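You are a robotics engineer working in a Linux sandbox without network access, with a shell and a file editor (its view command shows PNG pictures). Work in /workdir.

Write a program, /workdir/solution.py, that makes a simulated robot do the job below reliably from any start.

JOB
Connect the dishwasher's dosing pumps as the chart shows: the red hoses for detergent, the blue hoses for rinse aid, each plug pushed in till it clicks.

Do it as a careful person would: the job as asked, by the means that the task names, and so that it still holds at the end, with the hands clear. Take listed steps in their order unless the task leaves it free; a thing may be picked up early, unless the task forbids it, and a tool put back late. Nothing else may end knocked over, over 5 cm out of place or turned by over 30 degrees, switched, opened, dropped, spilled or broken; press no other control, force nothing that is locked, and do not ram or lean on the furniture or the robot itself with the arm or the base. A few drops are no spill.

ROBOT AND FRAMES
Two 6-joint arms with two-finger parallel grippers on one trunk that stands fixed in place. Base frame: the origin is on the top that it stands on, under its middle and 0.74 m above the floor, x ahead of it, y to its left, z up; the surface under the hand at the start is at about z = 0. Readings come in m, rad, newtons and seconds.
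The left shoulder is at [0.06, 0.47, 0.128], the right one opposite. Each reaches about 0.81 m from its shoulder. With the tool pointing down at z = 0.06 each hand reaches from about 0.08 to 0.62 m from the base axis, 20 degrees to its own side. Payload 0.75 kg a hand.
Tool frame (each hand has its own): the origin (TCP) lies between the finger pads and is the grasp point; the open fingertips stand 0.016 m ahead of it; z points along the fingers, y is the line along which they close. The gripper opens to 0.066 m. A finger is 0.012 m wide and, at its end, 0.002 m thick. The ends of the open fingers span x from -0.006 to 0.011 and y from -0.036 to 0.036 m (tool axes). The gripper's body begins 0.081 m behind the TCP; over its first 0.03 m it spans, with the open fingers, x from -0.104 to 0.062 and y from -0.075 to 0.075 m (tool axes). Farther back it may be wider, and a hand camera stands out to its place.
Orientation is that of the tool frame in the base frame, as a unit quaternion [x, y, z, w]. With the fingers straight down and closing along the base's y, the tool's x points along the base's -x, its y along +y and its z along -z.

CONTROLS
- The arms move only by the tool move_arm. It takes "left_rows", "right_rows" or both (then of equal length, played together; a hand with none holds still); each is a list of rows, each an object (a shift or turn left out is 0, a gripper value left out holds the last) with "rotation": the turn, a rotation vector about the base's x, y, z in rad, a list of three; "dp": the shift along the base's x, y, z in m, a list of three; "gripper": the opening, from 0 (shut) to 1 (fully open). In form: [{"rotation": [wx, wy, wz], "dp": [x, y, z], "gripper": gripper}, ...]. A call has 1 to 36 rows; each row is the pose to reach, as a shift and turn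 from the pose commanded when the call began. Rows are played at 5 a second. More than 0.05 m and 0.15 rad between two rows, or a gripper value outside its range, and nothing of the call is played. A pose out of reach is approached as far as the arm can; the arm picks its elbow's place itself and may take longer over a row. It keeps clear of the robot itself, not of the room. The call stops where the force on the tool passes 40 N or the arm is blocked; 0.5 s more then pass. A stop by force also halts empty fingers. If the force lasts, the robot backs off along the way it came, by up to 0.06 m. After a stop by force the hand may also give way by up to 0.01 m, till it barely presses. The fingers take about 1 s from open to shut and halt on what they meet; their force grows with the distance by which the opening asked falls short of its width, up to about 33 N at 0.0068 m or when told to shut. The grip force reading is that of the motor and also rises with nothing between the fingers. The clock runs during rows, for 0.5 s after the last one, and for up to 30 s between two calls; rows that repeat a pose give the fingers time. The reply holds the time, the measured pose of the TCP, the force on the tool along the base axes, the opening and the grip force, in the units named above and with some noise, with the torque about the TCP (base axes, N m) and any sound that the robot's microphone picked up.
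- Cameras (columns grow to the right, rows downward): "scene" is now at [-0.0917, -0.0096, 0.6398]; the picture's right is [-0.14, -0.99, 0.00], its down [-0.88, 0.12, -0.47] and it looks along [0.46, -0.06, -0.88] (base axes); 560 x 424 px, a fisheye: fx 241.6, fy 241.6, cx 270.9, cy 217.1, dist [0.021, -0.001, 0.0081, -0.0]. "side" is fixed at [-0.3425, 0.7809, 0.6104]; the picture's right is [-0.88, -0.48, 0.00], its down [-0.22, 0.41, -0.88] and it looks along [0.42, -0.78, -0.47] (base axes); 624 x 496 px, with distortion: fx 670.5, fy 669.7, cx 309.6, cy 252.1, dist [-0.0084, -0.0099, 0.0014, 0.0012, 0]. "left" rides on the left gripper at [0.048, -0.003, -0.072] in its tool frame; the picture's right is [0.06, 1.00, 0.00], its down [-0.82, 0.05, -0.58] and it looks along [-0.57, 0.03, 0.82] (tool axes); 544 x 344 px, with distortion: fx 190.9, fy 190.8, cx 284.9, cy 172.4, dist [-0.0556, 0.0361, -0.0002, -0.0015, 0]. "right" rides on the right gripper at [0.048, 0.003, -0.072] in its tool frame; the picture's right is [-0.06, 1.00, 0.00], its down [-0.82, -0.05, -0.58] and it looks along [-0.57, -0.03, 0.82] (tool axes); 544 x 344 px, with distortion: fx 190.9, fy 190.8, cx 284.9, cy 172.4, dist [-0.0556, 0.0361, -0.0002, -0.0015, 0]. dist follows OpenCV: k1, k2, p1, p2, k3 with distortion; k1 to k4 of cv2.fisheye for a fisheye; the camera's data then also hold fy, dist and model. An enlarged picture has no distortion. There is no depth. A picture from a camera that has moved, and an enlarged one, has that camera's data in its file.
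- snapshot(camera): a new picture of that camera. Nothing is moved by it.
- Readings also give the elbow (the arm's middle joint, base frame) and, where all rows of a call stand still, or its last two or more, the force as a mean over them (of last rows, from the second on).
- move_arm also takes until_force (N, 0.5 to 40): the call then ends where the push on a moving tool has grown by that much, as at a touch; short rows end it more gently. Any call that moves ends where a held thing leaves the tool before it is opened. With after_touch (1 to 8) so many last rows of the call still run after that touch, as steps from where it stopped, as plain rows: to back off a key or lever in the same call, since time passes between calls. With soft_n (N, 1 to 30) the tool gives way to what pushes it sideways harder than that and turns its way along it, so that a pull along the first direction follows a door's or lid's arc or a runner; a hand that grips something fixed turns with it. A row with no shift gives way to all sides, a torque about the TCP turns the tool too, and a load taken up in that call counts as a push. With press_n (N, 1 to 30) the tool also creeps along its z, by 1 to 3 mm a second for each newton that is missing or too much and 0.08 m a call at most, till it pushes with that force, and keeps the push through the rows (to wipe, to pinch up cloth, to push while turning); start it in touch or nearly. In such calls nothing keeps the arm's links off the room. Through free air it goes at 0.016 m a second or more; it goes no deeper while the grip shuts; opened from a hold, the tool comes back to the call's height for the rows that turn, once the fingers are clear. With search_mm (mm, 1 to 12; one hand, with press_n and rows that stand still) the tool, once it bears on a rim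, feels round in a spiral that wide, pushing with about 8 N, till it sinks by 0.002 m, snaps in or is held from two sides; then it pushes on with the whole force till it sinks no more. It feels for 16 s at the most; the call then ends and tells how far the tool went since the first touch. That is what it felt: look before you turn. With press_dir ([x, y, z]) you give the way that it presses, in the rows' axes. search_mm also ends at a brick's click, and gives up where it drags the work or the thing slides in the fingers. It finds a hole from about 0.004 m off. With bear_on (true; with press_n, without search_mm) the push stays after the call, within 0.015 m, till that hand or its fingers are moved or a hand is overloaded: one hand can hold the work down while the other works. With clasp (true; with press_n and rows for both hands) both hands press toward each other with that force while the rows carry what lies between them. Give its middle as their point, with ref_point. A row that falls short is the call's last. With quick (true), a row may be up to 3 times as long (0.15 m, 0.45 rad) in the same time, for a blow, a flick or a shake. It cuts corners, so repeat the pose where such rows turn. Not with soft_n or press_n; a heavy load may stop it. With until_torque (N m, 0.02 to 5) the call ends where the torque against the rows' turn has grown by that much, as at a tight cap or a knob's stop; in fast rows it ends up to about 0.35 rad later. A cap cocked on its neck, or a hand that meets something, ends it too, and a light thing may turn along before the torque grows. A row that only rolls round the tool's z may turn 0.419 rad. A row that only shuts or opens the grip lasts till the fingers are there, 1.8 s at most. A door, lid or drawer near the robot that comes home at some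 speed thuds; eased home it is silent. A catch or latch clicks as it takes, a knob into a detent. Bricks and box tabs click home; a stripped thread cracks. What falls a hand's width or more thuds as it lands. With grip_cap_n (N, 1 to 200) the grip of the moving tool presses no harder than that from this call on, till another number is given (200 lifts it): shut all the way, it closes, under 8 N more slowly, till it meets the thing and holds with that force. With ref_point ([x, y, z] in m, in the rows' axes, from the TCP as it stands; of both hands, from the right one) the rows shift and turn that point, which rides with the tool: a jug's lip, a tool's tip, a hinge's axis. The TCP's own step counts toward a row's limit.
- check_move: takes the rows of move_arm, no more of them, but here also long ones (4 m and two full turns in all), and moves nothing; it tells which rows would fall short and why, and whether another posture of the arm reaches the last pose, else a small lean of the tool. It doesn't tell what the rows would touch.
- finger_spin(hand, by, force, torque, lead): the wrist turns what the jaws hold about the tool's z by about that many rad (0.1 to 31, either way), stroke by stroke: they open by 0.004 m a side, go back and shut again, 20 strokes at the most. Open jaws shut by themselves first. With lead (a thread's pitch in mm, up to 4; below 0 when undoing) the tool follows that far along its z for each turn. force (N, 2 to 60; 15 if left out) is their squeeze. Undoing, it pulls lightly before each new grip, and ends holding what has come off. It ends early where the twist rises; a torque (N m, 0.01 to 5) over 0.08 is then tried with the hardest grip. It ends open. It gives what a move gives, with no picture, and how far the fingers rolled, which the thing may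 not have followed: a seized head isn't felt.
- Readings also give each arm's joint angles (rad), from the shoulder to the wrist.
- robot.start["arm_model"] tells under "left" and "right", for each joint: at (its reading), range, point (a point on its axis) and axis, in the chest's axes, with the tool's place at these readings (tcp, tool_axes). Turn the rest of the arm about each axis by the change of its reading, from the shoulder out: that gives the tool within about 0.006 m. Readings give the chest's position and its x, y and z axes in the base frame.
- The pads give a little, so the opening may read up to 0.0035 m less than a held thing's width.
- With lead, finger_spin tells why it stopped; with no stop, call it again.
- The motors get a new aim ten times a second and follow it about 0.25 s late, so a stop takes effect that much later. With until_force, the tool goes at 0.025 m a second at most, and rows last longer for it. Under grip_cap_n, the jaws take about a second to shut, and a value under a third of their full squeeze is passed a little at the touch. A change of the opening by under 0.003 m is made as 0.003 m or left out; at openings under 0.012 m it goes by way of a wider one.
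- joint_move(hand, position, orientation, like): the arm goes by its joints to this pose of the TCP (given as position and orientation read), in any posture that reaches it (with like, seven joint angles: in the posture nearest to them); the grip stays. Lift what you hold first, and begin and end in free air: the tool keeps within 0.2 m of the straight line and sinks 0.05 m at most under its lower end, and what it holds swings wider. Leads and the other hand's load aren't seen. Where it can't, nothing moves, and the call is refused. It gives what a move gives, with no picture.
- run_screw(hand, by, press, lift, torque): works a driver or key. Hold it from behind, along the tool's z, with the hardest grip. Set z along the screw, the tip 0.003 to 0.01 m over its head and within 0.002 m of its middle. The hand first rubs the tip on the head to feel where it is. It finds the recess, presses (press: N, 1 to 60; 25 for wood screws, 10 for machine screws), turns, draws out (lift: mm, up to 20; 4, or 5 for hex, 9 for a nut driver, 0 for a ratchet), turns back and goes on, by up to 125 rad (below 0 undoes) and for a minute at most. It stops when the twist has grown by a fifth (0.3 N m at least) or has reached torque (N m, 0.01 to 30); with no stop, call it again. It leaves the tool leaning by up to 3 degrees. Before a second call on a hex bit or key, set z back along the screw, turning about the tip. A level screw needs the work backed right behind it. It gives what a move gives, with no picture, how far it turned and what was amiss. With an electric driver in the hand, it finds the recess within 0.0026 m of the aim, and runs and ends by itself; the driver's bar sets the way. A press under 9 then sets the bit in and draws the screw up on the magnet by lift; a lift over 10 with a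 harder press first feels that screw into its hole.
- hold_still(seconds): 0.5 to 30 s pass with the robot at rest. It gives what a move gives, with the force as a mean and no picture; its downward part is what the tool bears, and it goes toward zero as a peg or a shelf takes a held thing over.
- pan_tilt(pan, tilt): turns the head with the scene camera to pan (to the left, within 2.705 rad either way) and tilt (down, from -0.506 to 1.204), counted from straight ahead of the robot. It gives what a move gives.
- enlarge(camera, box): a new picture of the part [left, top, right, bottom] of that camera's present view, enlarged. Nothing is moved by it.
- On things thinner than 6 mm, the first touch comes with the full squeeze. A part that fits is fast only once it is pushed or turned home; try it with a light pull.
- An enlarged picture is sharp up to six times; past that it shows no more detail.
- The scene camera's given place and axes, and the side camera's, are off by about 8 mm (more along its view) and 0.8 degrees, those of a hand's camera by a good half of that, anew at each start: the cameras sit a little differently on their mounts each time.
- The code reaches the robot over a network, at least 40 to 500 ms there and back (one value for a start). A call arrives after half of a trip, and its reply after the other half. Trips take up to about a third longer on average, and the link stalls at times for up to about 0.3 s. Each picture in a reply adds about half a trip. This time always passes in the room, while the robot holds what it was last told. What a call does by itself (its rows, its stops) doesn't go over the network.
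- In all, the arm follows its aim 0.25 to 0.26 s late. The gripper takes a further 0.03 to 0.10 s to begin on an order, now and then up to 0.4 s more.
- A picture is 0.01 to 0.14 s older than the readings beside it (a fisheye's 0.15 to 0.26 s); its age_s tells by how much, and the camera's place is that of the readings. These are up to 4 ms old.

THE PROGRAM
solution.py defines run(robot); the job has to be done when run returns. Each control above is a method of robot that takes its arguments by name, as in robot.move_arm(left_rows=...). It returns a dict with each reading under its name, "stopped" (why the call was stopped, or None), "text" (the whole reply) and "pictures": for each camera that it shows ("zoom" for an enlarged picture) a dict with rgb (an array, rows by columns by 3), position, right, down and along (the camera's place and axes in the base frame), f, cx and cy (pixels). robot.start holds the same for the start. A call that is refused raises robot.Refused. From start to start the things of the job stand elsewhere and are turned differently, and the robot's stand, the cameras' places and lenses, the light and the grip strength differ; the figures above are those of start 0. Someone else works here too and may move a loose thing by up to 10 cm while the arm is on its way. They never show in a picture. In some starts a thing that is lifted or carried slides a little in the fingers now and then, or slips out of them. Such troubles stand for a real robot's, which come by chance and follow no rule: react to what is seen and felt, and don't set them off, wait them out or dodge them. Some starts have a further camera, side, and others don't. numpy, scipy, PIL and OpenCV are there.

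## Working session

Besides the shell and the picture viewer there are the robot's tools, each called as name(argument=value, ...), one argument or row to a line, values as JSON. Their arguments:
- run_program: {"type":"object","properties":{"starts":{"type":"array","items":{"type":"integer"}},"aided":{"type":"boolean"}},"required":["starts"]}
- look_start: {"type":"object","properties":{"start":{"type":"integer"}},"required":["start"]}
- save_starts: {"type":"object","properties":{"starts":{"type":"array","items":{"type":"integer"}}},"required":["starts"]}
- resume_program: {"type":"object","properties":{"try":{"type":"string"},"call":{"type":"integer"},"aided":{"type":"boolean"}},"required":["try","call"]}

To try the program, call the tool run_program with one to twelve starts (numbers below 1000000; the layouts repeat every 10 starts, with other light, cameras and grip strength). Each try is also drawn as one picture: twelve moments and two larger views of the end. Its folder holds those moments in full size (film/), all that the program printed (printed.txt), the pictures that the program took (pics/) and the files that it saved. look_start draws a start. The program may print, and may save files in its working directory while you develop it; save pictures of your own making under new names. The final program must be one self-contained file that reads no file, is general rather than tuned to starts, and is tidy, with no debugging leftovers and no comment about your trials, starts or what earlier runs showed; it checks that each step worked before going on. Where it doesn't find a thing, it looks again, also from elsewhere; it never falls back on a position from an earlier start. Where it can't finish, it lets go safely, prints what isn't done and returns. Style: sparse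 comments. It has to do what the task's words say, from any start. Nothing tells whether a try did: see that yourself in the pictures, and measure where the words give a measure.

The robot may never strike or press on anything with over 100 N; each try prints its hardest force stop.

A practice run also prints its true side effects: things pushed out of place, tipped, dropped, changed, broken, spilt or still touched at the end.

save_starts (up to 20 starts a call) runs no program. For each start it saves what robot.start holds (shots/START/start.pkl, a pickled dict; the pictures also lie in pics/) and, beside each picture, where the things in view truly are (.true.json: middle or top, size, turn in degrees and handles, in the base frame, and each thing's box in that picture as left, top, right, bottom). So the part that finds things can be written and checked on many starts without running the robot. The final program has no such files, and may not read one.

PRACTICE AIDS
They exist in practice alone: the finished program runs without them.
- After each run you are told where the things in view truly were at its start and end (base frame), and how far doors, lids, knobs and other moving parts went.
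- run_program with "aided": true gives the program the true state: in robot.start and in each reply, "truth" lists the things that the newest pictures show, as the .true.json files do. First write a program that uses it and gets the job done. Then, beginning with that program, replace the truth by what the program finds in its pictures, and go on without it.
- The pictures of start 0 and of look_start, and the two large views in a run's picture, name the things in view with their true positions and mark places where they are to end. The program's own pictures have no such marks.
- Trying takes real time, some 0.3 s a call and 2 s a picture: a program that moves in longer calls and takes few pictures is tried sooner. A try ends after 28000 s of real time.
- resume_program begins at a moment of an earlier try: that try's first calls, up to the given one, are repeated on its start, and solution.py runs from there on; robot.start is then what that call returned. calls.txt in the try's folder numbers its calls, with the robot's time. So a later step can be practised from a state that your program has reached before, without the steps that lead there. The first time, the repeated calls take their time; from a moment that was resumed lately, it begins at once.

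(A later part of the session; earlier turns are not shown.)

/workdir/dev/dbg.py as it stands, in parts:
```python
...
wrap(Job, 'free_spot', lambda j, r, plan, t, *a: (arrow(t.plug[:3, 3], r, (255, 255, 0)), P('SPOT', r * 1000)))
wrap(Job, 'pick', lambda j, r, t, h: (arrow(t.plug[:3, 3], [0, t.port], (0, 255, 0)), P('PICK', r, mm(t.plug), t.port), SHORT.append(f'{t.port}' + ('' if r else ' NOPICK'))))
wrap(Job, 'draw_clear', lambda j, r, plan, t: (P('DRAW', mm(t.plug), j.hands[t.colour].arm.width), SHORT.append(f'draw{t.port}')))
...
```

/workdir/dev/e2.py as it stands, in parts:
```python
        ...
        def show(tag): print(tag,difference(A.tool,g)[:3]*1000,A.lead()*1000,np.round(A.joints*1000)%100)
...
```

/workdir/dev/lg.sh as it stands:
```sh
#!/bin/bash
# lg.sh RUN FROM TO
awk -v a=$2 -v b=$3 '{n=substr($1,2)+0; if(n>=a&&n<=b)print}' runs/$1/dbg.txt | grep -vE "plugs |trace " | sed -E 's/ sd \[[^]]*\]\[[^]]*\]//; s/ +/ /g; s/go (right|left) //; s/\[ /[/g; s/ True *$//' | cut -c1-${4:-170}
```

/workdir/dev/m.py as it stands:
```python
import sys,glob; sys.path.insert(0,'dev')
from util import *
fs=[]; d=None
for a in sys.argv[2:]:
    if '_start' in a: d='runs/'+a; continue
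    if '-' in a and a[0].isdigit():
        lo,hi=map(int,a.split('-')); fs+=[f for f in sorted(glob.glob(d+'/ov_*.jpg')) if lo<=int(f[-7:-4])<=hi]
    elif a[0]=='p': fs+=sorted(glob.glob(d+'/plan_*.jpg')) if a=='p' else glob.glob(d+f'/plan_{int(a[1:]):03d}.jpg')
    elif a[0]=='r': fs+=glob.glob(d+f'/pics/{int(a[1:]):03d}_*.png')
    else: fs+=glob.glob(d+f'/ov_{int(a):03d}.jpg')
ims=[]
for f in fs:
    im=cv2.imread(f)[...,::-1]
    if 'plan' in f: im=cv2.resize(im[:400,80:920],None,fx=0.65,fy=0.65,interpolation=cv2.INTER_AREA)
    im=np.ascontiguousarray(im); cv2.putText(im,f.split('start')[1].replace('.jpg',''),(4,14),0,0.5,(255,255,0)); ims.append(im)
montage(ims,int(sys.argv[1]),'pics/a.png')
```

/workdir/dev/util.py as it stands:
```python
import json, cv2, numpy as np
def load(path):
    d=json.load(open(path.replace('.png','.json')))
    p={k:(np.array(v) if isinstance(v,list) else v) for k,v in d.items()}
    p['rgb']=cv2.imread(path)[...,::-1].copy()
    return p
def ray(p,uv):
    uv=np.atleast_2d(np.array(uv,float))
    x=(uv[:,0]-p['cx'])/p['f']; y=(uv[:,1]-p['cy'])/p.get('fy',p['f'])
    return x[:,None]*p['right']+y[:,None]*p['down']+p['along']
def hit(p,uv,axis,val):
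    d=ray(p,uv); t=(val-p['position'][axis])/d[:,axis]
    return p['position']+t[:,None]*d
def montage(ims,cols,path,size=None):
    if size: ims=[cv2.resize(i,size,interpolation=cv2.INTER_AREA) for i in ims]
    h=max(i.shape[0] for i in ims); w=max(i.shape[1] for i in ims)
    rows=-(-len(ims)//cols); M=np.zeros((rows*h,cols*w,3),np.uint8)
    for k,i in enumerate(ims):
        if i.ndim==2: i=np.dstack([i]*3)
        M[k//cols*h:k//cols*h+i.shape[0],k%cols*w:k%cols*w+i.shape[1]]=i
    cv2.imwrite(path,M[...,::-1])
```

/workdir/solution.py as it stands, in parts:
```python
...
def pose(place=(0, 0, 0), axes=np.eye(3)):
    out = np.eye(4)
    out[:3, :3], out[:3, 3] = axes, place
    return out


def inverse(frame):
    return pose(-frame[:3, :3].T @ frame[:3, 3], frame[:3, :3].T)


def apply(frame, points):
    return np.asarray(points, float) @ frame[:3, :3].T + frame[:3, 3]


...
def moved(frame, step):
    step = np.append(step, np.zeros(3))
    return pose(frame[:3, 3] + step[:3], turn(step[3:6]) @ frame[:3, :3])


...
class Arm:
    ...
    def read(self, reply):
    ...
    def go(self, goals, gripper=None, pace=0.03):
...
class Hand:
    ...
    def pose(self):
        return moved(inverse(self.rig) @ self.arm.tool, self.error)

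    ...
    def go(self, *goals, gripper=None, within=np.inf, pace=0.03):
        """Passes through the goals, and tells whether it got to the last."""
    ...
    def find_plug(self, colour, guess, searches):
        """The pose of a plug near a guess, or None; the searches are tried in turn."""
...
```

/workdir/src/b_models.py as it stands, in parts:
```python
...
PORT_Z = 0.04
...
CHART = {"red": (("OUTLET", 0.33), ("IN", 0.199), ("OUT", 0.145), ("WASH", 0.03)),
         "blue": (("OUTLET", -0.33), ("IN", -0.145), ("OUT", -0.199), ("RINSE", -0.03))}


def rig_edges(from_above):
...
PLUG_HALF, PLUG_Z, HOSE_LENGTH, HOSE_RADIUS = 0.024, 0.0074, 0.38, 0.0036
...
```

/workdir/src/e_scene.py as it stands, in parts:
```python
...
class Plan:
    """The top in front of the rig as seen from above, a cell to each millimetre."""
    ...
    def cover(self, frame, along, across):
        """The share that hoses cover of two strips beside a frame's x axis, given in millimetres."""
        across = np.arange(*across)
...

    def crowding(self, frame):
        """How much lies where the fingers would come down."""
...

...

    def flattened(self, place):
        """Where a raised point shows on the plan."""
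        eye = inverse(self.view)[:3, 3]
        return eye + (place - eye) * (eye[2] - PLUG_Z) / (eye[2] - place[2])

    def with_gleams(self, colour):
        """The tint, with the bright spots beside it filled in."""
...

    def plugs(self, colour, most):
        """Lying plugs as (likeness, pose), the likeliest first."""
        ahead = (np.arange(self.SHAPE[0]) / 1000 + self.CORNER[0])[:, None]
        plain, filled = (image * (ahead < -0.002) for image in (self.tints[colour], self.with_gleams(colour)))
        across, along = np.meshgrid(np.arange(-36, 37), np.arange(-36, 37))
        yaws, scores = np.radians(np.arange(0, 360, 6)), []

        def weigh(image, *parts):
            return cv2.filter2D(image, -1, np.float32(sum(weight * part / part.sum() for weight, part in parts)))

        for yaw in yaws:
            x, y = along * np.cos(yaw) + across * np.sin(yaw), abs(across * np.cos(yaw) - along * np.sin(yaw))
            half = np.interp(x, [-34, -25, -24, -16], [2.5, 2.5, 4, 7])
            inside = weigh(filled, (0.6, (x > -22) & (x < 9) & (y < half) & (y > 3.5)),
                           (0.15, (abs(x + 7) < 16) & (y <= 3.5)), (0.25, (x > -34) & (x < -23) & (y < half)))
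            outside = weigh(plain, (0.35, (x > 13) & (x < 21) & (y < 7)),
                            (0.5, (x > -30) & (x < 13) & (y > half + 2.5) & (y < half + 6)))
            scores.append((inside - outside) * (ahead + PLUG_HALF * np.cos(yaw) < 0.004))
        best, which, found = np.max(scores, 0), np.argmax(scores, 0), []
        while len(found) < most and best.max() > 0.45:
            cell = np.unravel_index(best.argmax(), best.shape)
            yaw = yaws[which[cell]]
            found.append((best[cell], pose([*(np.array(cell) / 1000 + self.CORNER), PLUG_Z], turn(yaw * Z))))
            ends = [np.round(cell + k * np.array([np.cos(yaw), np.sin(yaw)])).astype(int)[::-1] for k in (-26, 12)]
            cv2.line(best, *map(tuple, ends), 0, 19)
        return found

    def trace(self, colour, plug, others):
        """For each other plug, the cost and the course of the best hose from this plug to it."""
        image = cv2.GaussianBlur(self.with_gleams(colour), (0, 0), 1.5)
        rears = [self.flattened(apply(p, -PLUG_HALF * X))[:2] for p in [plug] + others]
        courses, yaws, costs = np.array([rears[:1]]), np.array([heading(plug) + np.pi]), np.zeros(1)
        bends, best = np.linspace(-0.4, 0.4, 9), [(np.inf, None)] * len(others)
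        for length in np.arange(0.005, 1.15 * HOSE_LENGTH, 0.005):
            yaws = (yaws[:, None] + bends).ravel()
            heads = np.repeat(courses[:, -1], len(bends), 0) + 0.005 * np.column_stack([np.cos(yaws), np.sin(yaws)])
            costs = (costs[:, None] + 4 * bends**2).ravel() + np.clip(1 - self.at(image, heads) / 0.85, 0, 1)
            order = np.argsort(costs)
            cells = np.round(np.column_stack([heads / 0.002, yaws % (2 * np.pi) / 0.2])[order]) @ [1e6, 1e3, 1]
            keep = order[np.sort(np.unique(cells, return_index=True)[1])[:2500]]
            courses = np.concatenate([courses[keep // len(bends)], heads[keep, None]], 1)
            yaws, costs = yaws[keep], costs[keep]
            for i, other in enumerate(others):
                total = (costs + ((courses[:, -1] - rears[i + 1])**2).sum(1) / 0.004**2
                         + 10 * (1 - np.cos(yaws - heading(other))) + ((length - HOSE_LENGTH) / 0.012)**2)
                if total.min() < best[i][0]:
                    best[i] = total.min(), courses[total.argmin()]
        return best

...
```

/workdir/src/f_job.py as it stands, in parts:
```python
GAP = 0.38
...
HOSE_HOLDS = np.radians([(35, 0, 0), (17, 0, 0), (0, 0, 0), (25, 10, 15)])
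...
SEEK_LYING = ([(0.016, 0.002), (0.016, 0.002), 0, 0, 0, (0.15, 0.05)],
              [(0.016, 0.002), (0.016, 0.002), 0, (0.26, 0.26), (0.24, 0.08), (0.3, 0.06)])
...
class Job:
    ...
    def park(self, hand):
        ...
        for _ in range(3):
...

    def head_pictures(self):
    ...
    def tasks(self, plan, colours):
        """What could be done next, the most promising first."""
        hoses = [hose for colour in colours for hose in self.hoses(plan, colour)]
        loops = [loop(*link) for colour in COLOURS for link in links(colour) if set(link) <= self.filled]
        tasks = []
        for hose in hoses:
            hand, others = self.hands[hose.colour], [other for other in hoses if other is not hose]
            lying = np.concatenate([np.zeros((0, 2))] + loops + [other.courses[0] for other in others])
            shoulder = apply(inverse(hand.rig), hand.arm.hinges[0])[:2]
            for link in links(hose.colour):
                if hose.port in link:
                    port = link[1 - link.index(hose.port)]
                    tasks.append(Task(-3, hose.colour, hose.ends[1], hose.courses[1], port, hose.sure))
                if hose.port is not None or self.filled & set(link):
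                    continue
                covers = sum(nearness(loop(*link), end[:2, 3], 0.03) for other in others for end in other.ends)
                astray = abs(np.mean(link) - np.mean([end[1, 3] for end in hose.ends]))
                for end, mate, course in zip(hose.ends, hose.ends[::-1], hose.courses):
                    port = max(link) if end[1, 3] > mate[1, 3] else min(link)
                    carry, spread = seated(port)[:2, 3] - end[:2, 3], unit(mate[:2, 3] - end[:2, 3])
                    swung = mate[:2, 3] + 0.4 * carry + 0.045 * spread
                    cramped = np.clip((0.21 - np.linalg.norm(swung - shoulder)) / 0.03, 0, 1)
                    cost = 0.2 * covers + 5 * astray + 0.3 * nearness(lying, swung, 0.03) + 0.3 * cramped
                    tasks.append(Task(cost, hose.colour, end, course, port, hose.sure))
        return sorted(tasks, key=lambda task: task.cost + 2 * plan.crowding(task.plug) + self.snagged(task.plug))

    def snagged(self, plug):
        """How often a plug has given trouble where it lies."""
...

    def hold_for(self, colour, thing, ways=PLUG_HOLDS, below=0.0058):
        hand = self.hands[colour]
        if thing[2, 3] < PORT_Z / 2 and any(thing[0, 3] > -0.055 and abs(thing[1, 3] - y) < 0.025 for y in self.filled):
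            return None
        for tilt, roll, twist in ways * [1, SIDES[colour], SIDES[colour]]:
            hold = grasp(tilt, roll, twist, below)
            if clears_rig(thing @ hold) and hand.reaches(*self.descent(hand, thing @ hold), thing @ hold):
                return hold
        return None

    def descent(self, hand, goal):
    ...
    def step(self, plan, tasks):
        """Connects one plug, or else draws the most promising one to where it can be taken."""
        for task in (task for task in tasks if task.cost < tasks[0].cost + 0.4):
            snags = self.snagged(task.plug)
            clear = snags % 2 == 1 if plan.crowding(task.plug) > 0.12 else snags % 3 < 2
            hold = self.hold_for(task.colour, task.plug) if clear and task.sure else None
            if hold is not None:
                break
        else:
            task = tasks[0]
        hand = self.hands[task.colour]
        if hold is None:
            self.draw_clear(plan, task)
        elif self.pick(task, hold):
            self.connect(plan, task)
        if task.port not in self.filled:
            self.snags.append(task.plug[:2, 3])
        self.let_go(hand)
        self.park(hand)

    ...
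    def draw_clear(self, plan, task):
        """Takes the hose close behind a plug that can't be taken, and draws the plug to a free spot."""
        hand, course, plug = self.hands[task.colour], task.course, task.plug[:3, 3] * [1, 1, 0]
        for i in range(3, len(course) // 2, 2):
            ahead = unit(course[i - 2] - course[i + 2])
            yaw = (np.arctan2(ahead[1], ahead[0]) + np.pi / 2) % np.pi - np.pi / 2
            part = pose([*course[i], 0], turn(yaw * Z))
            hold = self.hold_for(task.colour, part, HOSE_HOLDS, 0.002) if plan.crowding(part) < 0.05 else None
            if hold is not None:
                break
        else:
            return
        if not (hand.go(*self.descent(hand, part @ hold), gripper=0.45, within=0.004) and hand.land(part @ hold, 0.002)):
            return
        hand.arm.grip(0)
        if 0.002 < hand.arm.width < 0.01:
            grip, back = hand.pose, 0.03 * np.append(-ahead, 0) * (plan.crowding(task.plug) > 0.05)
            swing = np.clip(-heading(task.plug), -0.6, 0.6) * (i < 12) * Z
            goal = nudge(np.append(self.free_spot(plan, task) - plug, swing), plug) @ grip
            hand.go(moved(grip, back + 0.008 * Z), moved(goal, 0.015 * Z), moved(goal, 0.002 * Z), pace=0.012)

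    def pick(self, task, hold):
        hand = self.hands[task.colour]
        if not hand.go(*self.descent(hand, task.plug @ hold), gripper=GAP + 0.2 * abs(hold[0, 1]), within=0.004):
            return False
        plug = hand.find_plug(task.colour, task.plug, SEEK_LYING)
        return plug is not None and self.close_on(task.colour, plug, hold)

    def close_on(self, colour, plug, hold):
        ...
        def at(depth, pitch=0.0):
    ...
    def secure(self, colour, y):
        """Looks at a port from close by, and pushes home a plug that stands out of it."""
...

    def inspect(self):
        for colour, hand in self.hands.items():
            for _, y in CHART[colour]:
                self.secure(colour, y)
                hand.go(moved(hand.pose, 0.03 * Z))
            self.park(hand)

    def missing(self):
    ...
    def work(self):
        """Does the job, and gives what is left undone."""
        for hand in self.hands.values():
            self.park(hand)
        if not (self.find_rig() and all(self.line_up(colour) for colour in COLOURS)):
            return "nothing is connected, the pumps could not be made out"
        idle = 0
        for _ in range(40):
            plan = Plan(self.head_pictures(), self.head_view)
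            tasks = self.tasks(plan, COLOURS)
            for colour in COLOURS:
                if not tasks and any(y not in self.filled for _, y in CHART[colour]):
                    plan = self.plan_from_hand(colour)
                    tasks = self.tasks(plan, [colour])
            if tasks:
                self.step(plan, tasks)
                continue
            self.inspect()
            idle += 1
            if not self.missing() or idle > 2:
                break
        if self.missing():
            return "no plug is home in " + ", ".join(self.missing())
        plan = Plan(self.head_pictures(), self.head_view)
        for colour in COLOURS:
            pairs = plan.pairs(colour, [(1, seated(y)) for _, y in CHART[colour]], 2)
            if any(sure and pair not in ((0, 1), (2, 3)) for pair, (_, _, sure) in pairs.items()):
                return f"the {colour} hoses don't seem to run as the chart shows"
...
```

```bash
cd /workdir; dev/lg.sh 026_start57 397 490 210; grep -E "^\[(453|549|652)\]" runs/026_start57/dbg.txt | grep -E "blue|pairs|trace" | cut -c1-200 | tail -24
```

```text
[397] TASKS [(-3.0, 0.2, 'b', '[-23. -197.]', -0.33, True), (0.14, 0.0, 'r', '[-39. 24.]', 0.03, True), (0.27, 0.0, 'r', '[-35. 113.]', 0.145, True)]
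[398] reaches True [-71.2 -202.7 15.6][
[398] HOLD [0. -35. 0.]
[400] [-71.2 -202.7 45.6] miss [-0.4 1.5 -0.5] F [-0.8 -1.4 -3.9]
[401] [-71.2 -202.7 15.6] miss [-1.6 -0. 2.3] F [-4. -0.8 14. ]
[402] [-71.2 -202.7 18.7] miss [-1.4 -1.1 -0.3] F [0.1 8.2 -7.8]
[403] SPOT [-60. -247. 0.]
[404] [-109.6 -243.2 20.9] miss [4.5 5.3 6. ] F [6.1 8.7 6.9]
[404] DRAW [-23. -197. 7.4][0. 0. 12.] 0.0047
[406] [-118.9 -234.7 57.6] miss [0.7 -2.9 -4.6] F [8.5 4.4 -12.1]
[407] [-114.2 -488.4 300. ] miss [-7.5 231.8 -155.1] F [13.9 1.1 -15.9] False stopped in row 6 (right hand): the force on the tool passed its limit at 56 N (the readings are from after the stop); the commanded 
[408] [-114.2 -488.4 300. ] miss [-8. 223.2 -151.2] F [-0.3 -9.1 -0.3] False stopped in row 4 (right hand): the force on the tool passed its limit at 40 N (the readings are from after the stop); the commanded p
[409] [-114.2 -488.4 300. ] miss [1.1 1.9 2.3] F [-3.9 -1.8 -10.5]
[411] TASKS [(-3.0, 0.0, 'b', '[-27. -258.]', -0.33, False), (0.14, 0.0, 'r', '[-39. 24.]', 0.03, True), (0.27, 0.0, 'r', '[-35. 113.]', 0.145, True)]
[412] reaches True [-73.3 -242.9 15.6][
[412] HOLD [0. -35. 0.]
[414] [-73.3 -242.9 45.6] miss [-0.6 0.7 -0.6] F [0.4 9.9 -4.2]
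[415] [-73.3 -242.9 15.6] miss [-2.4 -0.5 2.1] F [-0.7 1.2 9.3]
[416] [-73.3 -242.9 15.6] miss [-1.6 1.5 2. ] F [-7.9 -9.1 15.7]
[417] [-73.3 -242.9 18.4] miss [-2.4 -1.3 -0.1] F [0.9 11.3 -6.1]
[418] [-73.3 -242.9 18.4] miss [0.8 1.9 1.5] F [-1.9 -9. 2.2]
[419] SPOT [-70. -258. 0.]
[420] [-118.2 -255.4 22.1] miss [1.5 -1.7 1.6] F [0.7 2. 6.3]
[420] DRAW [-27. -258. 7.4][0. 0. -18.] 0.0047
[422] [-131. -257.7 54.1] miss [1.4 1.9 -2.3] F [2. 0.7 -10.7]
[423] [-114.2 -488.4 300. ] miss [-1.9 0.5 7. ] F [-4.8 -1.9 -7.2]
[425] TASKS [(-3.0, 0.0, 'b', '[-78. -293.]', -0.33, False), (0.14, 0.0, 'r', '[-39. 24.]', 0.03, True), (0.27, 0.0, 'r', '[-35. 113.]', 0.145, True)]
[426] reaches True [-114.2 -260.4 15.6][
[426] HOLD [0. -35. 0.]
[428] [-114.2 -260.4 45.6] miss [0.6 -1.5 -2.8] F [0.6 0.2 -7.3]
[429] [-114.2 -260.4 15.6] miss [0.4 2.1 2.4] F [0.9 2. 5.8]
[430] [-114.2 -260.4 15.6] miss [0.2 1.8 1.9] F [-1.3 -5.7 7.5]
[431] [-114.2 -260.4 15.6] miss [0.3 1.8 1.7] F [-2.1 4.8 12.6]
[432] [-114.2 -260.4 18.1] miss [0.1 0.7 0.1] F [1. 1.8 -8.7]
[433] SPOT [-80. -253. 0.]
[434] [-128.7 -246. 20.3] miss [0.9 -0.6 2. ] F [0.1 0.9 7.5]
[434] DRAW [-78. -293. 7.4][0. 0. -42.] 0.0051
[436] [-142. -245.6 52.7] miss [-0.3 2.6 -2. ] F [0.9 0.8 -9.2]
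[437] [-114.2 -488.4 300. ] miss [-1.9 1.3 6.2] F [-5.7 -1.5 -11.3]
[439] TASKS [(-3.0, 0.0, 'b', '[-86. -289.]', -0.33, False), (0.14, 0.0, 'r', '[-39. 24.]', 0.03, True), (0.27, 0.0, 'r', '[-35. 113.]', 0.145, True)]
[440] reaches True [-121.3 -255.5 15.6][
[440] HOLD [0. -35. 0.]
[442] [-121.3 -255.5 45.6] miss [-1.9 1.7 -0.9] F [-0.1 -0.5 -6. ]
[443] [-121.3 -255.5 15.6] miss [-0.1 -3.8 1.9] F [-2.4 2. 8.2]
[444] [-121.3 -255.5 15.6] miss [0.5 -3.1 1.8] F [-4.8 -18.2 13.7]
[445] [-121.3 -255.5 18.2] miss [1.5 -1.4 -0.1] F [-0.4 -1.7 -5.2]
[446] [-121.3 -255.5 18.2] miss [0.4 0.6 -0.4] F [1.2 2.7 -4.7]
[447] SPOT [-90. -249. 0.]
[448] [-138.6 -240.4 19.9] miss [0.3 -1.2 0.9] F [0. 2. 6.3]
[448] DRAW [-86. -289. 7.4][0. 0. -42.] 0.0051
[450] [-152.3 -239. 51.1] miss [-0.2 -1.1 -2.9] F [0.6 1.2 -9.5]
[451] [-114.2 -488.4 300. ] miss [-0.6 1.6 4.4] F [-4.1 -1. -9.9]
[453] TASKS [(-3.0, 0.0, 'b', '[-99. -287.]', -0.33, False), (0.14, 0.0, 'r', '[-39. 24.]', 0.03, True), (0.27, 0.0, 'r', '[-35. 113.]', 0.145, True)]
[454] reaches True [-131.6 -250.8 15.6][
[454] HOLD [0. -35. 0.]
[455] [-131.6 -250.8 45.6] miss [0.5 -2.7 -1.6] F [-0.3 1.8 6.3]
[456] [-131.6 -250.8 15.6] miss [-0.9 0.5 1.9] F [-2.1 -1.8 16.7]
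[457] [-131.6 -250.8 18.3] miss [-0.9 0.4 -0.8] F [-1.8 3.1 2.3]
[458] SPOT [-100. -247. 0.]
[459] [-148.2 -235.6 19.6] miss [1.4 0.1 0.2] F [-0.4 2.3 6.6]
[459] DRAW [-99. -287. 7.4][0. 0. -48.] 0.0051
[461] [-161.2 -232.6 50. ] miss [1.5 -0.7 -0.5] F [1.5 0.5 -9. ]
[462] [-114.2 -488.4 300. ] miss [0.2 4.7 0.8] F [-4.1 -0.1 -9.6]
[464] TASKS [(-3.0, 0.0, 'b', '[-107. -276.]', -0.33, False), (0.14, 0.0, 'r', '[-39. 24.]', 0.03, True), (0.27, 0.0, 'r', '[-35. 113.]', 0.145, True)]
[465] reaches True [-139.6 -239.8 15.6][
[465] HOLD [0. -35. 0.]
[467] [-139.6 -239.8 45.6] miss [0.2 0.4 0.7] F [0.1 -4.9 -0.9]
[468] [-139.6 -239.8 15.6] miss [-0.3 -0.4 1.5] F [-3.8 2. 15.3]
[469] [-139.6 -239.8 17.9] miss [-0.7 0.1 -0.4] F [-0.5 -5.2 -4.4]
[470] SPOT [-110. -236. 0.]
[471] [-158.4 -225.1 19.7] miss [1.7 -0.8 0.5] F [-0.1 1.5 4.7]
[471] DRAW [-107. -276. 7.4][0. 0. -48.] 0.0051
[473] [-170.9 -223.1 50.6] miss [0.2 1.8 -0.7] F [1.8 1.1 -9.4]
[474] [-114.2 -488.4 300. ] miss [1.3 0.7 4.2] F [-4.4 -0.2 -11.6]
[476] TASKS [(-3.0, 0.0, 'b', '[-118. -284.]', -0.33, False), (0.14, 0.0, 'r', '[-39. 24.]', 0.03, True), (0.27, 0.0, 'r', '[-35. 113.]', 0.145, True)]
[477] reaches True [-146.6 -244.6 15.6][
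[477] HOLD [0. -35. 0.]
[478] [-146.6 -244.6 45.6] miss [-2.3 -2.1 -1.3] F [0.1 2.5 5.8]
[479] [-146.6 -244.6 15.6] miss [-1.3 0. 1.4] F [-3.5 4.1 15.5]
[480] [-146.6 -244.6 17.8] miss [-1.5 0. -0.6] F [-0.9 3.5 -0.6]
[481] SPOT [-120. -244. 0.]
[482] [-167. -228.3 19.2] miss [1.9 -1. -0.9] F [-0.3 -0.1 5.6]
[482] DRAW [-118. -284. 7.4][0. 0. -54.] 0.0051
[484] [-178.7 -224.5 48.8] miss [0.1 0.7 -1.2] F [0.4 0.5 -9.6]
[485] [-114.2 -488.4 300. ] miss [-2.4 1.6 3.1] F [-4.5 -2.4 -10.4]
[487] TASKS [(-3.0, 0.0, 'b', '[-109. -2.]', -0.33, False), (0.19, 0.0, 'r', '[-39. 24.]', 0.03, True), (0.32, 0.0, 'r', '[-35. 113.]', 0.145, True)]
[488] reaches True [-123.3 -69.2 15.6][- 
[488] HOLD [0. -35. 0.]
[490] [-123.3 -69.2 45.6] miss [-0.6 -0.8 -2.7] F [3.2 10.5 -5.3]
[453] trace [4, 7, 760, 840, 20]
[453] trace [1096, 4154, 814, 776, 3371]
[453] trace [52, 8, 20, 47, 101]
[453] trace pairs {(0, 2): False}
[549] trace [194, 3, 22, 202, 158]
[549] trace [2, 195, 244, 22, 204]
[549] trace [529, 824, 796, 484, 2615]
[549] trace [578, 895, 826, 612, 1385]
[549] trace [226, 219, 178, 164, 709]
[549] trace pairs {(0, 1): True}
[549] plugs blue [(1.0, '[-61. -74.]', 36), (0.99, '[-128. -280.]', -60), (0.66, '[-198.  -93.]', 48), (0.62, '[-54. -42.]', 0)]
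[549] trace [30, 4, 4, 130, 5]
[549] trace [4, 29, 20, 173, 18]
[549] trace [4, 20, 761, 14, 11]
[549] trace [271, 129, 239, 172, 60]
[549] trace [5, 19, 12, 27, 30]
[549] trace pairs {(0, 1): False}
[652] plugs blue [(0.99, '[-119. -289.]', -54), (0.99, '[-85. -66.]', 18), (0.77, '[-166.  -97.]', 0), (0.69, '[-202. -101.]', -168)]
[652] trace [676, 4, 61, 189, 218]
[652] trace [4, 770, 38, 151, 145]
[652] trace [147, 36, 27, 123, 62]
[652] trace [534, 150, 50, 74, 28]
[652] trace [237, 1193, 31, 10, 27]
[652] trace pairs {(0, 1): True}
```

```bash
cd /workdir; python3 dev/m.py 3 026_start57 p397 p411 p425 p439 p453 p464; dev/lg.sh 026_start50 436 470 210
```

```text
[436] TASKS [(-3.0, 0.0, 'b', '[-27. -185.]', -0.199, True), (-3.0, 0.02, 'r', '[-34. 271.]', 0.199, True)]
[437] reaches True [-35.4 -180.1 19.2][
[437] HOLD [0. -35. 0.]
[439] [-35.4 -180.1 49.2] miss [-1.3 -0. -2.3] F [-1.2 -1. -7.2]
[440] plug None (share 0.14 n 48)
[440] PICK False [-27. -185. 7.4][0. 0. -30.] -0.199
[441] [-106.6 -486.1 300. ] miss [1.3 1.6 6.9] F [1.8 2. -9.3]
[443] TASKS [(-3.0, 0.0, 'b', '[-27. -185.]', -0.199, True), (-3.0, 0.02, 'r', '[-34. 271.]', 0.199, True)]
[444] reaches True [-35.4 -180.1 19.2][
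[444] HOLD [0. -35. 0.]
[446] [-35.4 -180.1 49.2] miss [-0.5 0. -2.4] F [0.4 -1.9 -7.1]
[447] plug None (share 0.15 n 51)
[447] PICK False [-27. -185. 7.4][0. 0. -30.] -0.199
[448] [-106.6 -486.1 300. ] miss [1.4 4.5 6.1] F [1.8 2.5 -7.9]
[450] TASKS [(-3.0, 0.0, 'b', '[-27. -185.]', -0.199, True), (-3.0, 0.02, 'r', '[-34. 271.]', 0.199, True)]
[450] HOLD None
[451] reaches True [-104.9 -142.6 15.6][
[451] HOLD [0. -35. 0.]
[453] [-104.9 -142.6 45.6] miss [-1.3 0.8 -2. ] F [-1.2 -0.4 -8.2]
[454] [-104.9 -142.6 15.6] miss [0.1 -0.9 4. ] F [-2.4 7.6 10.4]
[455] [-104.9 -142.6 15.6] miss [-0. -0.5 4. ] F [-1.5 -14.5 12.4]
[456] [-104.9 -142.6 20.4] miss [-0. -1. -0.9] F [-0.4 1.8 -2.9]
[457] DRAW [-27. -185. 7.4][0. 0. -30.] 0.0015
[459] [-117.5 -136.9 50.2] miss [0.9 -0.5 -0.1] F [1.3 -2.1 -9.4]
[460] [-106.6 -486.1 300. ] miss [-1.2 2.8 12.7] F [-4.4 3.2 -11.4]
[462] TASKS [(-3.0, 0.0, 'b', '[-30. -189.]', -0.199, True), (-3.0, 0.02, 'r', '[-34. 271.]', 0.199, True)]
[463] reaches True [-38.4 -184.1 19.2][
[463] HOLD [0. -35. 0.]
[465] [-38.4 -184.1 49.2] miss [0.5 -1.7 -1.8] F [4.5 11.6 -5.5]
[466] plug None (share 0.16 n 54)
[466] PICK False [-30. -189. 7.4][0. 0. -30.] -0.199
[467] [-106.6 -486.1 300. ] miss [2.2 4.8 7.3] F [2.1 0.5 -9.9]
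[469] TASKS [(-3.0, 0.0, 'b', '[-30. -189.]', -0.199, True), (-3.0, 0.02, 'r', '[-34. 271.]', 0.199, True)]
[470] reaches True [-38.4 -184.1 19.2][
[470] HOLD [0. -35. 0.]
```

View /workdir/pics/a.png

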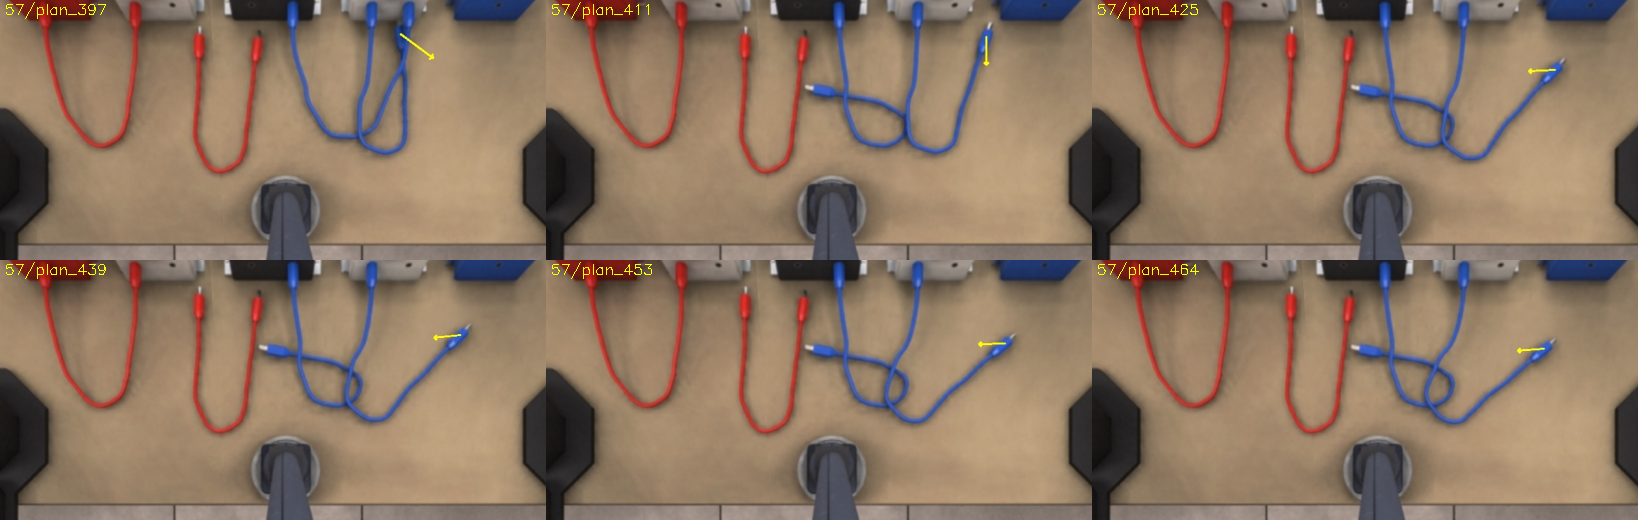

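```bash
cd /workdir; python3 dev/m.py 3 026_start50 440 447 466 r434 r436 p527; python3 - <<'E'
import pickle
L=pickle.load(open('runs/026_start50/log.pkl','rb'))
for i in (436,440,462,479,490,513,527):
    T=L[i][2].get('truth',[])
    print(i,[(t['name'],t['centre'],t['yaw'],t['tilt']) for t in T if 'plug' in t['name'] and t['centre'][1]<-0.1 and t['centre'][0]<0.285])
E
```

```text
436 [('blue hose plug', [0.253, -0.155, 0.037], -118.0, 93)]
440 [('blue hose plug', [0.253, -0.155, 0.037], -118.0, 93)]
462 [('blue hose plug', [0.251, -0.16, 0.036], -122.0, 92)]
479 [('blue hose plug', [0.251, -0.16, 0.036], -122.0, 92)]
490 [('blue hose plug', [0.249, -0.162, 0.035], -123.0, 92)]
513 [('blue hose plug', [0.249, -0.162, 0.035], -123.0, 92)]
527 [('blue hose plug', [0.234, -0.192, 0.009], -110.0, 80)]
```

View /workdir/pics/a.png

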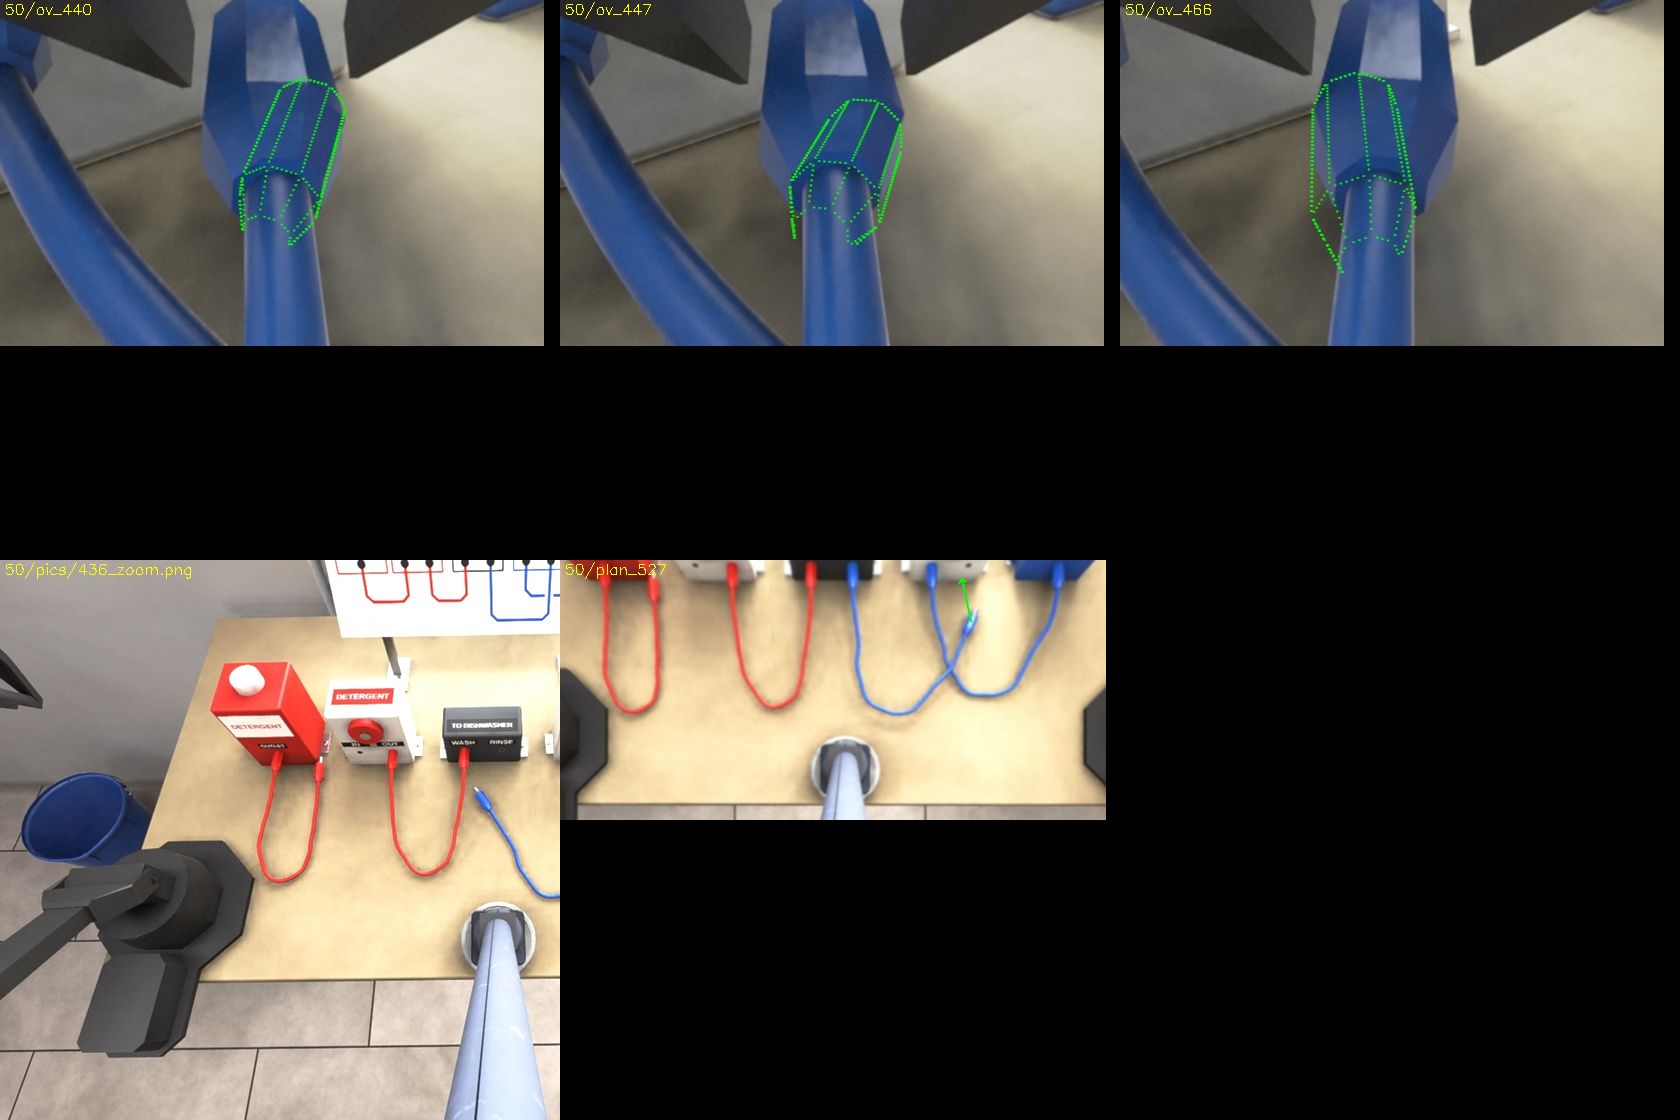

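```bash
cd /workdir; cat > dev/dep.py <<'E'
import pickle,sys,glob,numpy as np
P=[0.33,0.199,0.145,0.03,-0.03,-0.145,-0.199,-0.33]
for d in sorted(glob.glob(f'runs/{sys.argv[1]}_start*')):
    L=pickle.load(open(d+'/log.pkl','rb')); x0=0.25 if d[-1]=='6' else 0.3
    for y in P:
        seq=[]
        for i,(n,k,r) in enumerate(L):
            for t in r.get('truth',[]):
                if 'plug' in t['name'] and abs(t['centre'][1]-0.02-y)<0.003 and abs(t['centre'][2]-0.04)<0.002 and t['centre'][0]>x0-0.0125:
                    v=(round((t['centre'][0]-x0+0.024)*1000),round(t['yaw']+90),t['tilt']-90)
                    if not seq or seq[-1][1]!=v: seq.append((i,v))
        if seq and seq[-1][1][0]!=14: print(d[-11:],y,seq[-6:])
E
python3 dev/dep.py 026; python3 dev/dep.py 025; ls runs/026_start50 | grep -v -E "ov_|plan_"
```

```text
026_start50 -0.03 [(428, (14, 0, -2)), (429, (14, -1, 0)), (486, (14, 0, 0)), (522, (14, 1, 0)), (525, (13, 1, 0))]
026_start51 0.145 [(61, (14, 0, 0)), (90, (14, -1, 3)), (96, (13, -2, 4)), (97, (13, 1, 3)), (98, (13, 2, 1)), (99, (13, 1, 1))]
026_start53 -0.199 [(409, (14, -1, 1)), (411, (14, 0, 1)), (412, (14, 0, 0)), (500, (14, -1, 2)), (509, (13, -2, 2))]
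026_start57 -0.03 [(146, (14, 0, 0)), (404, (14, 1, 0)), (407, (13, 9, -3)), (408, (13, 2, 0)), (494, (13, 1, 0)), (767, (13, 1, 1))]
025_start41 -0.33 [(347, (12, 0, 2)), (348, (13, 0, 2)), (349, (13, -1, 2))]
025_start42 0.199 [(285, (13, 1, -1)), (287, (14, 1, -1)), (288, (13, 0, 0))]
025_start45 0.33 [(107, (12, 2, -1)), (108, (13, 2, -2)), (109, (13, 2, -1))]
025_start49 0.199 [(388, (12, 2, -3)), (390, (12, 0, -1)), (400, (12, -1, 0)), (402, (12, 0, 0)), (405, (13, 0, 0))]
calls.txt
dbg.txt
film
film.png
log.pkl
pics
printed.txt
solution.py
```

```bash
cd /workdir; cp solution.py dev/sol026_full.py; python3 - <<'E'
import re
def sub(f, a, b):
    s=open(f).read(); assert s.count(a)==1,(f,a,s.count(a)); open(f,'w').write(s.replace(a,b))
e='src/e_scene.py'; f='src/f_job.py'
sub(e,'''    def flattened(self, place):
        """Where a raised point shows on the plan."""
        eye = inverse(self.view)[:3, 3]
        return eye + (place - eye) * (eye[2] - PLUG_Z) / (eye[2] - place[2])
''','''    def in_line(self, places, height=PLUG_Z):
        """The points at this height that the camera sees in line with these."""
        eye = inverse(self.view)[:3, 3]
        return eye + (places - eye) * (eye[2] - height) / (eye[2] - places[..., 2:])

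    def shows_plug(self, y):
        """Whether something of a hose's colour stands out of a port."""
        places = np.linspace([-0.038, y, PORT_Z], [-0.026, y, PORT_Z], 7)
        return self.at(sum(self.tints.values()), self.in_line(places)).mean() > 0.2

    def in_rig(self, x, y):
        """Whether these cells lie where a canister or a connected plug would show."""
        ports = self.in_line(np.array([[0, y, PORT_Z] for colour in CHART for _, y in CHART[colour]]))[:, 1]
        return (x > 0) & ((abs(y) > 0.278) | (abs(y[:, None] - ports) < 0.014).any(1))
''')
sub(e,'''        ahead = (np.arange(self.SHAPE[0]) / 1000 + self.CORNER[0])[:, None]
        plain, filled = (image * (ahead < -0.002) for image in (self.tints[colour], self.with_gleams(colour)))
''','''        ahead, aside = (np.arange(size) / 1000 + first for size, first in zip(self.SHAPE, self.CORNER))
        free = ~self.in_rig(ahead[:, None] + 0.002, aside)
        plain, filled = self.tints[colour] * free, self.with_gleams(colour) * free
''')
sub(e,'''            scores.append((inside - outside) * (ahead + PLUG_HALF * np.cos(yaw) < 0.004))
''','''            tips = ahead[:, None] + PLUG_HALF * np.cos(yaw) - 0.004, aside + PLUG_HALF * np.sin(yaw)
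            scores.append((inside - outside) * ~self.in_rig(*tips))
''')
sub(e,'self.flattened(apply(p, -PLUG_HALF * X))','self.in_line(apply(p, -PLUG_HALF * X))')
sub(f,'''        if thing[2, 3] < PORT_Z / 2 and any(thing[0, 3] > -0.055 and abs(thing[1, 3] - y) < 0.025 for y in self.filled):
            return None
''','''        if thing[2, 3] < PORT_Z / 2 and self.overhung(thing):
            return None
''')
sub(f,'''    def hold_for(self''','''    def overhung(self, thing, back=0.055):
        """Whether a connected plug or its hose stands over something that lies on the top."""
        return thing[0, 3] > -back and any(abs(thing[1, 3] - y) < 0.025 for y in self.filled)

    def hold_for(self''')
sub(f,'''            hold = self.hold_for(task.colour, part, HOSE_HOLDS, 0.002) if plan.crowding(part) < 0.05 else None
''','''            clear = plan.cover(part, (-16, 16), (7, 18)) < 0.03 and not self.overhung(part, 0.11)
            hold = self.hold_for(task.colour, part, HOSE_HOLDS, 0.002) if clear else None
''')
sub(f,'''            grip, back = hand.pose, 0.03 * np.append(-ahead, 0) * (plan.crowding(task.plug) > 0.05)
''','''            grip, hemmed = hand.pose, plan.crowding(task.plug) > 0.05 or plug[0] > -0.04
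            back = 0.03 * hemmed * np.append(-ahead, 0)
''')
sub(f,'''    def pick(self, task, hold):
        hand = self.hands[task.colour]
        if not hand.go(*self.descent(hand, task.plug @ hold), gripper=GAP + 0.2 * abs(hold[0, 1]), within=0.004):
            return False
        plug = hand.find_plug(task.colour, task.plug, SEEK_LYING)
        return plug is not None and self.close_on(task.colour, plug, hold)
''','''    def pick(self, plan, task, hold):
        """Takes a plug that lies on the top, or else hangs above it by its hose."""
        hand = self.hands[task.colour]
        for height in (PLUG_Z, 0.035, 0.021):
            guess = pose(plan.in_line(task.plug[:3, 3], height), task.plug[:3, :3])
            if not hand.go(*self.descent(hand, guess @ hold), gripper=GAP + 0.2 * abs(hold[0, 1]), within=0.004):
                break
            plug = hand.find_plug(task.colour, guess, SEEK_LYING)
            if plug is not None:
                return self.close_on(task.colour, plug, hold)
        return False
''')
sub(f,'elif self.pick(task, hold):','elif self.pick(plan, task, hold):')
sub(f,'''        return sorted(tasks, key=lambda task: task.cost + 2 * plan.crowding(task.plug) + self.snagged(task.plug))
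''','''        tasks.sort(key=lambda task: task.cost + 2 * plan.crowding(task.plug) + self.snagged(task.plug))
        return [task for task in tasks if self.snagged(task.plug) < 6]
''')
sub(f,'''        for _ in range(40):
            plan = Plan(self.head_pictures(), self.head_view)
            tasks''','''        for _ in range(60):
            plan = Plan(self.head_pictures(), self.head_view)
            self.inspect([y for y in self.filled if not plan.shows_plug(y)])
            tasks''')
sub(f,'''            self.inspect()
            idle += 1
''','''            self.inspect(PORTS)
            idle, self.snags = idle + 1, []
''')
sub(f,'''    def inspect(self):
        for colour, hand in self.hands.items():
            for _, y in CHART[colour]:
                self.secure(colour, y)
                hand.go(moved(hand.pose, 0.03 * Z))
            self.park(hand)
''','''    def inspect(self, ports):
        for colour, hand in self.hands.items():
            own = [y for _, y in CHART[colour] if y in ports]
            for y in own:
                self.secure(colour, y)
                hand.go(moved(hand.pose, 0.03 * Z))
            if own:
                self.park(hand)
''')
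sub(e,'[[0, y, PORT_Z] for colour in CHART for _, y in CHART[colour]]','[[0, y, PORT_Z] for y in PORTS]')
sub('src/b_models.py','''("RINSE", -0.03))}
''','''("RINSE", -0.03))}
PORTS = [y for ports in CHART.values() for _, y in ports]
''')
sub('dev/dbg.py',"lambda j, r, t, h: (arrow","lambda j, r, plan, t, h: (arrow")
E
cat dev/r3.py dev/replay.py | head -70; cat build.py
```

```text
import sys; sys.path.insert(0,'dev')
from r2 import *
ims=[]
for s,k,c in ((9,7,'red'),(9,8,'red'),(9,1,'blue'),(5,9,'blue')):
    d=pickle.load(open(f'dev/p023_{s}.pkl','rb'))[k]; p=mkplan(d)
    im=np.uint8(0.6*p.rgb+100*p.with_gleams(c)[...,None]); im=cv2.resize(im,None,fx=2,fy=2)
    px=lambda q:tuple(np.int32(2000*(q[:2]-Plan.CORNER)[::-1]))
    for a,q in p.plugs(c,6):
        cv2.arrowedLine(im,px(apply(q,-.024*X)),px(apply(q,.024*X)),(0,255,0),1); cv2.putText(im,f'{a:.2f}',px(q[:3,3]+[0,.012,0]),0,.5,(255,255,0))
    ims.append(im[400:,1000:1800] if c=='red' else im[400:,200:1000])
montage(ims,2,'pics/a.png')
import sys,pickle,glob; sys.path.insert(0,'/workdir/dev')
from util import load
class Replay:
    class Refused(Exception): pass
    def __init__(s,d):
        s.L=pickle.load(open(d+'/log.pkl','rb')); fs=sorted(glob.glob(d+'/pics/*.png'))
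        s.start=dict(s.L[0][2],pictures={f.split('_')[-1][:-4]:load(f) for f in fs if '/000_' in f})
        fs=[f for f in fs if '/000_' not in f]; s.i=0
        s.pics=dict(zip([i for i,l in enumerate(s.L) if l[0] in('snapshot','enlarge')],fs))
    def reply(s,i):
        r=dict(s.L[i][2])
        if i in s.pics: r['pictures']={s.pics[i].split('_')[-1][:-4]:load(s.pics[i])}
        return r
    def __getattr__(s,name):
        def call(**kw):
            s.i+=1; assert s.L[s.i][0]==name,(s.i,name,s.L[s.i][0]); s.last=s.reply(s.i); return s.last
        return call
import sys,glob
parts=sorted(glob.glob('/workdir/src/*.py'))
if len(sys.argv)>1: parts+=['/workdir/dev/tap.py']+[f'/workdir/dev/{a}.py' for a in sys.argv[1:]]
text=''.join(open(p).read() for p in parts)
compile(text,'solution','exec'); open('/workdir/solution.py','w').write(text)
open('/workdir/dev/sol.py','w').write(''.join(open(p).read() for p in sorted(glob.glob('/workdir/src/*.py'))))
```

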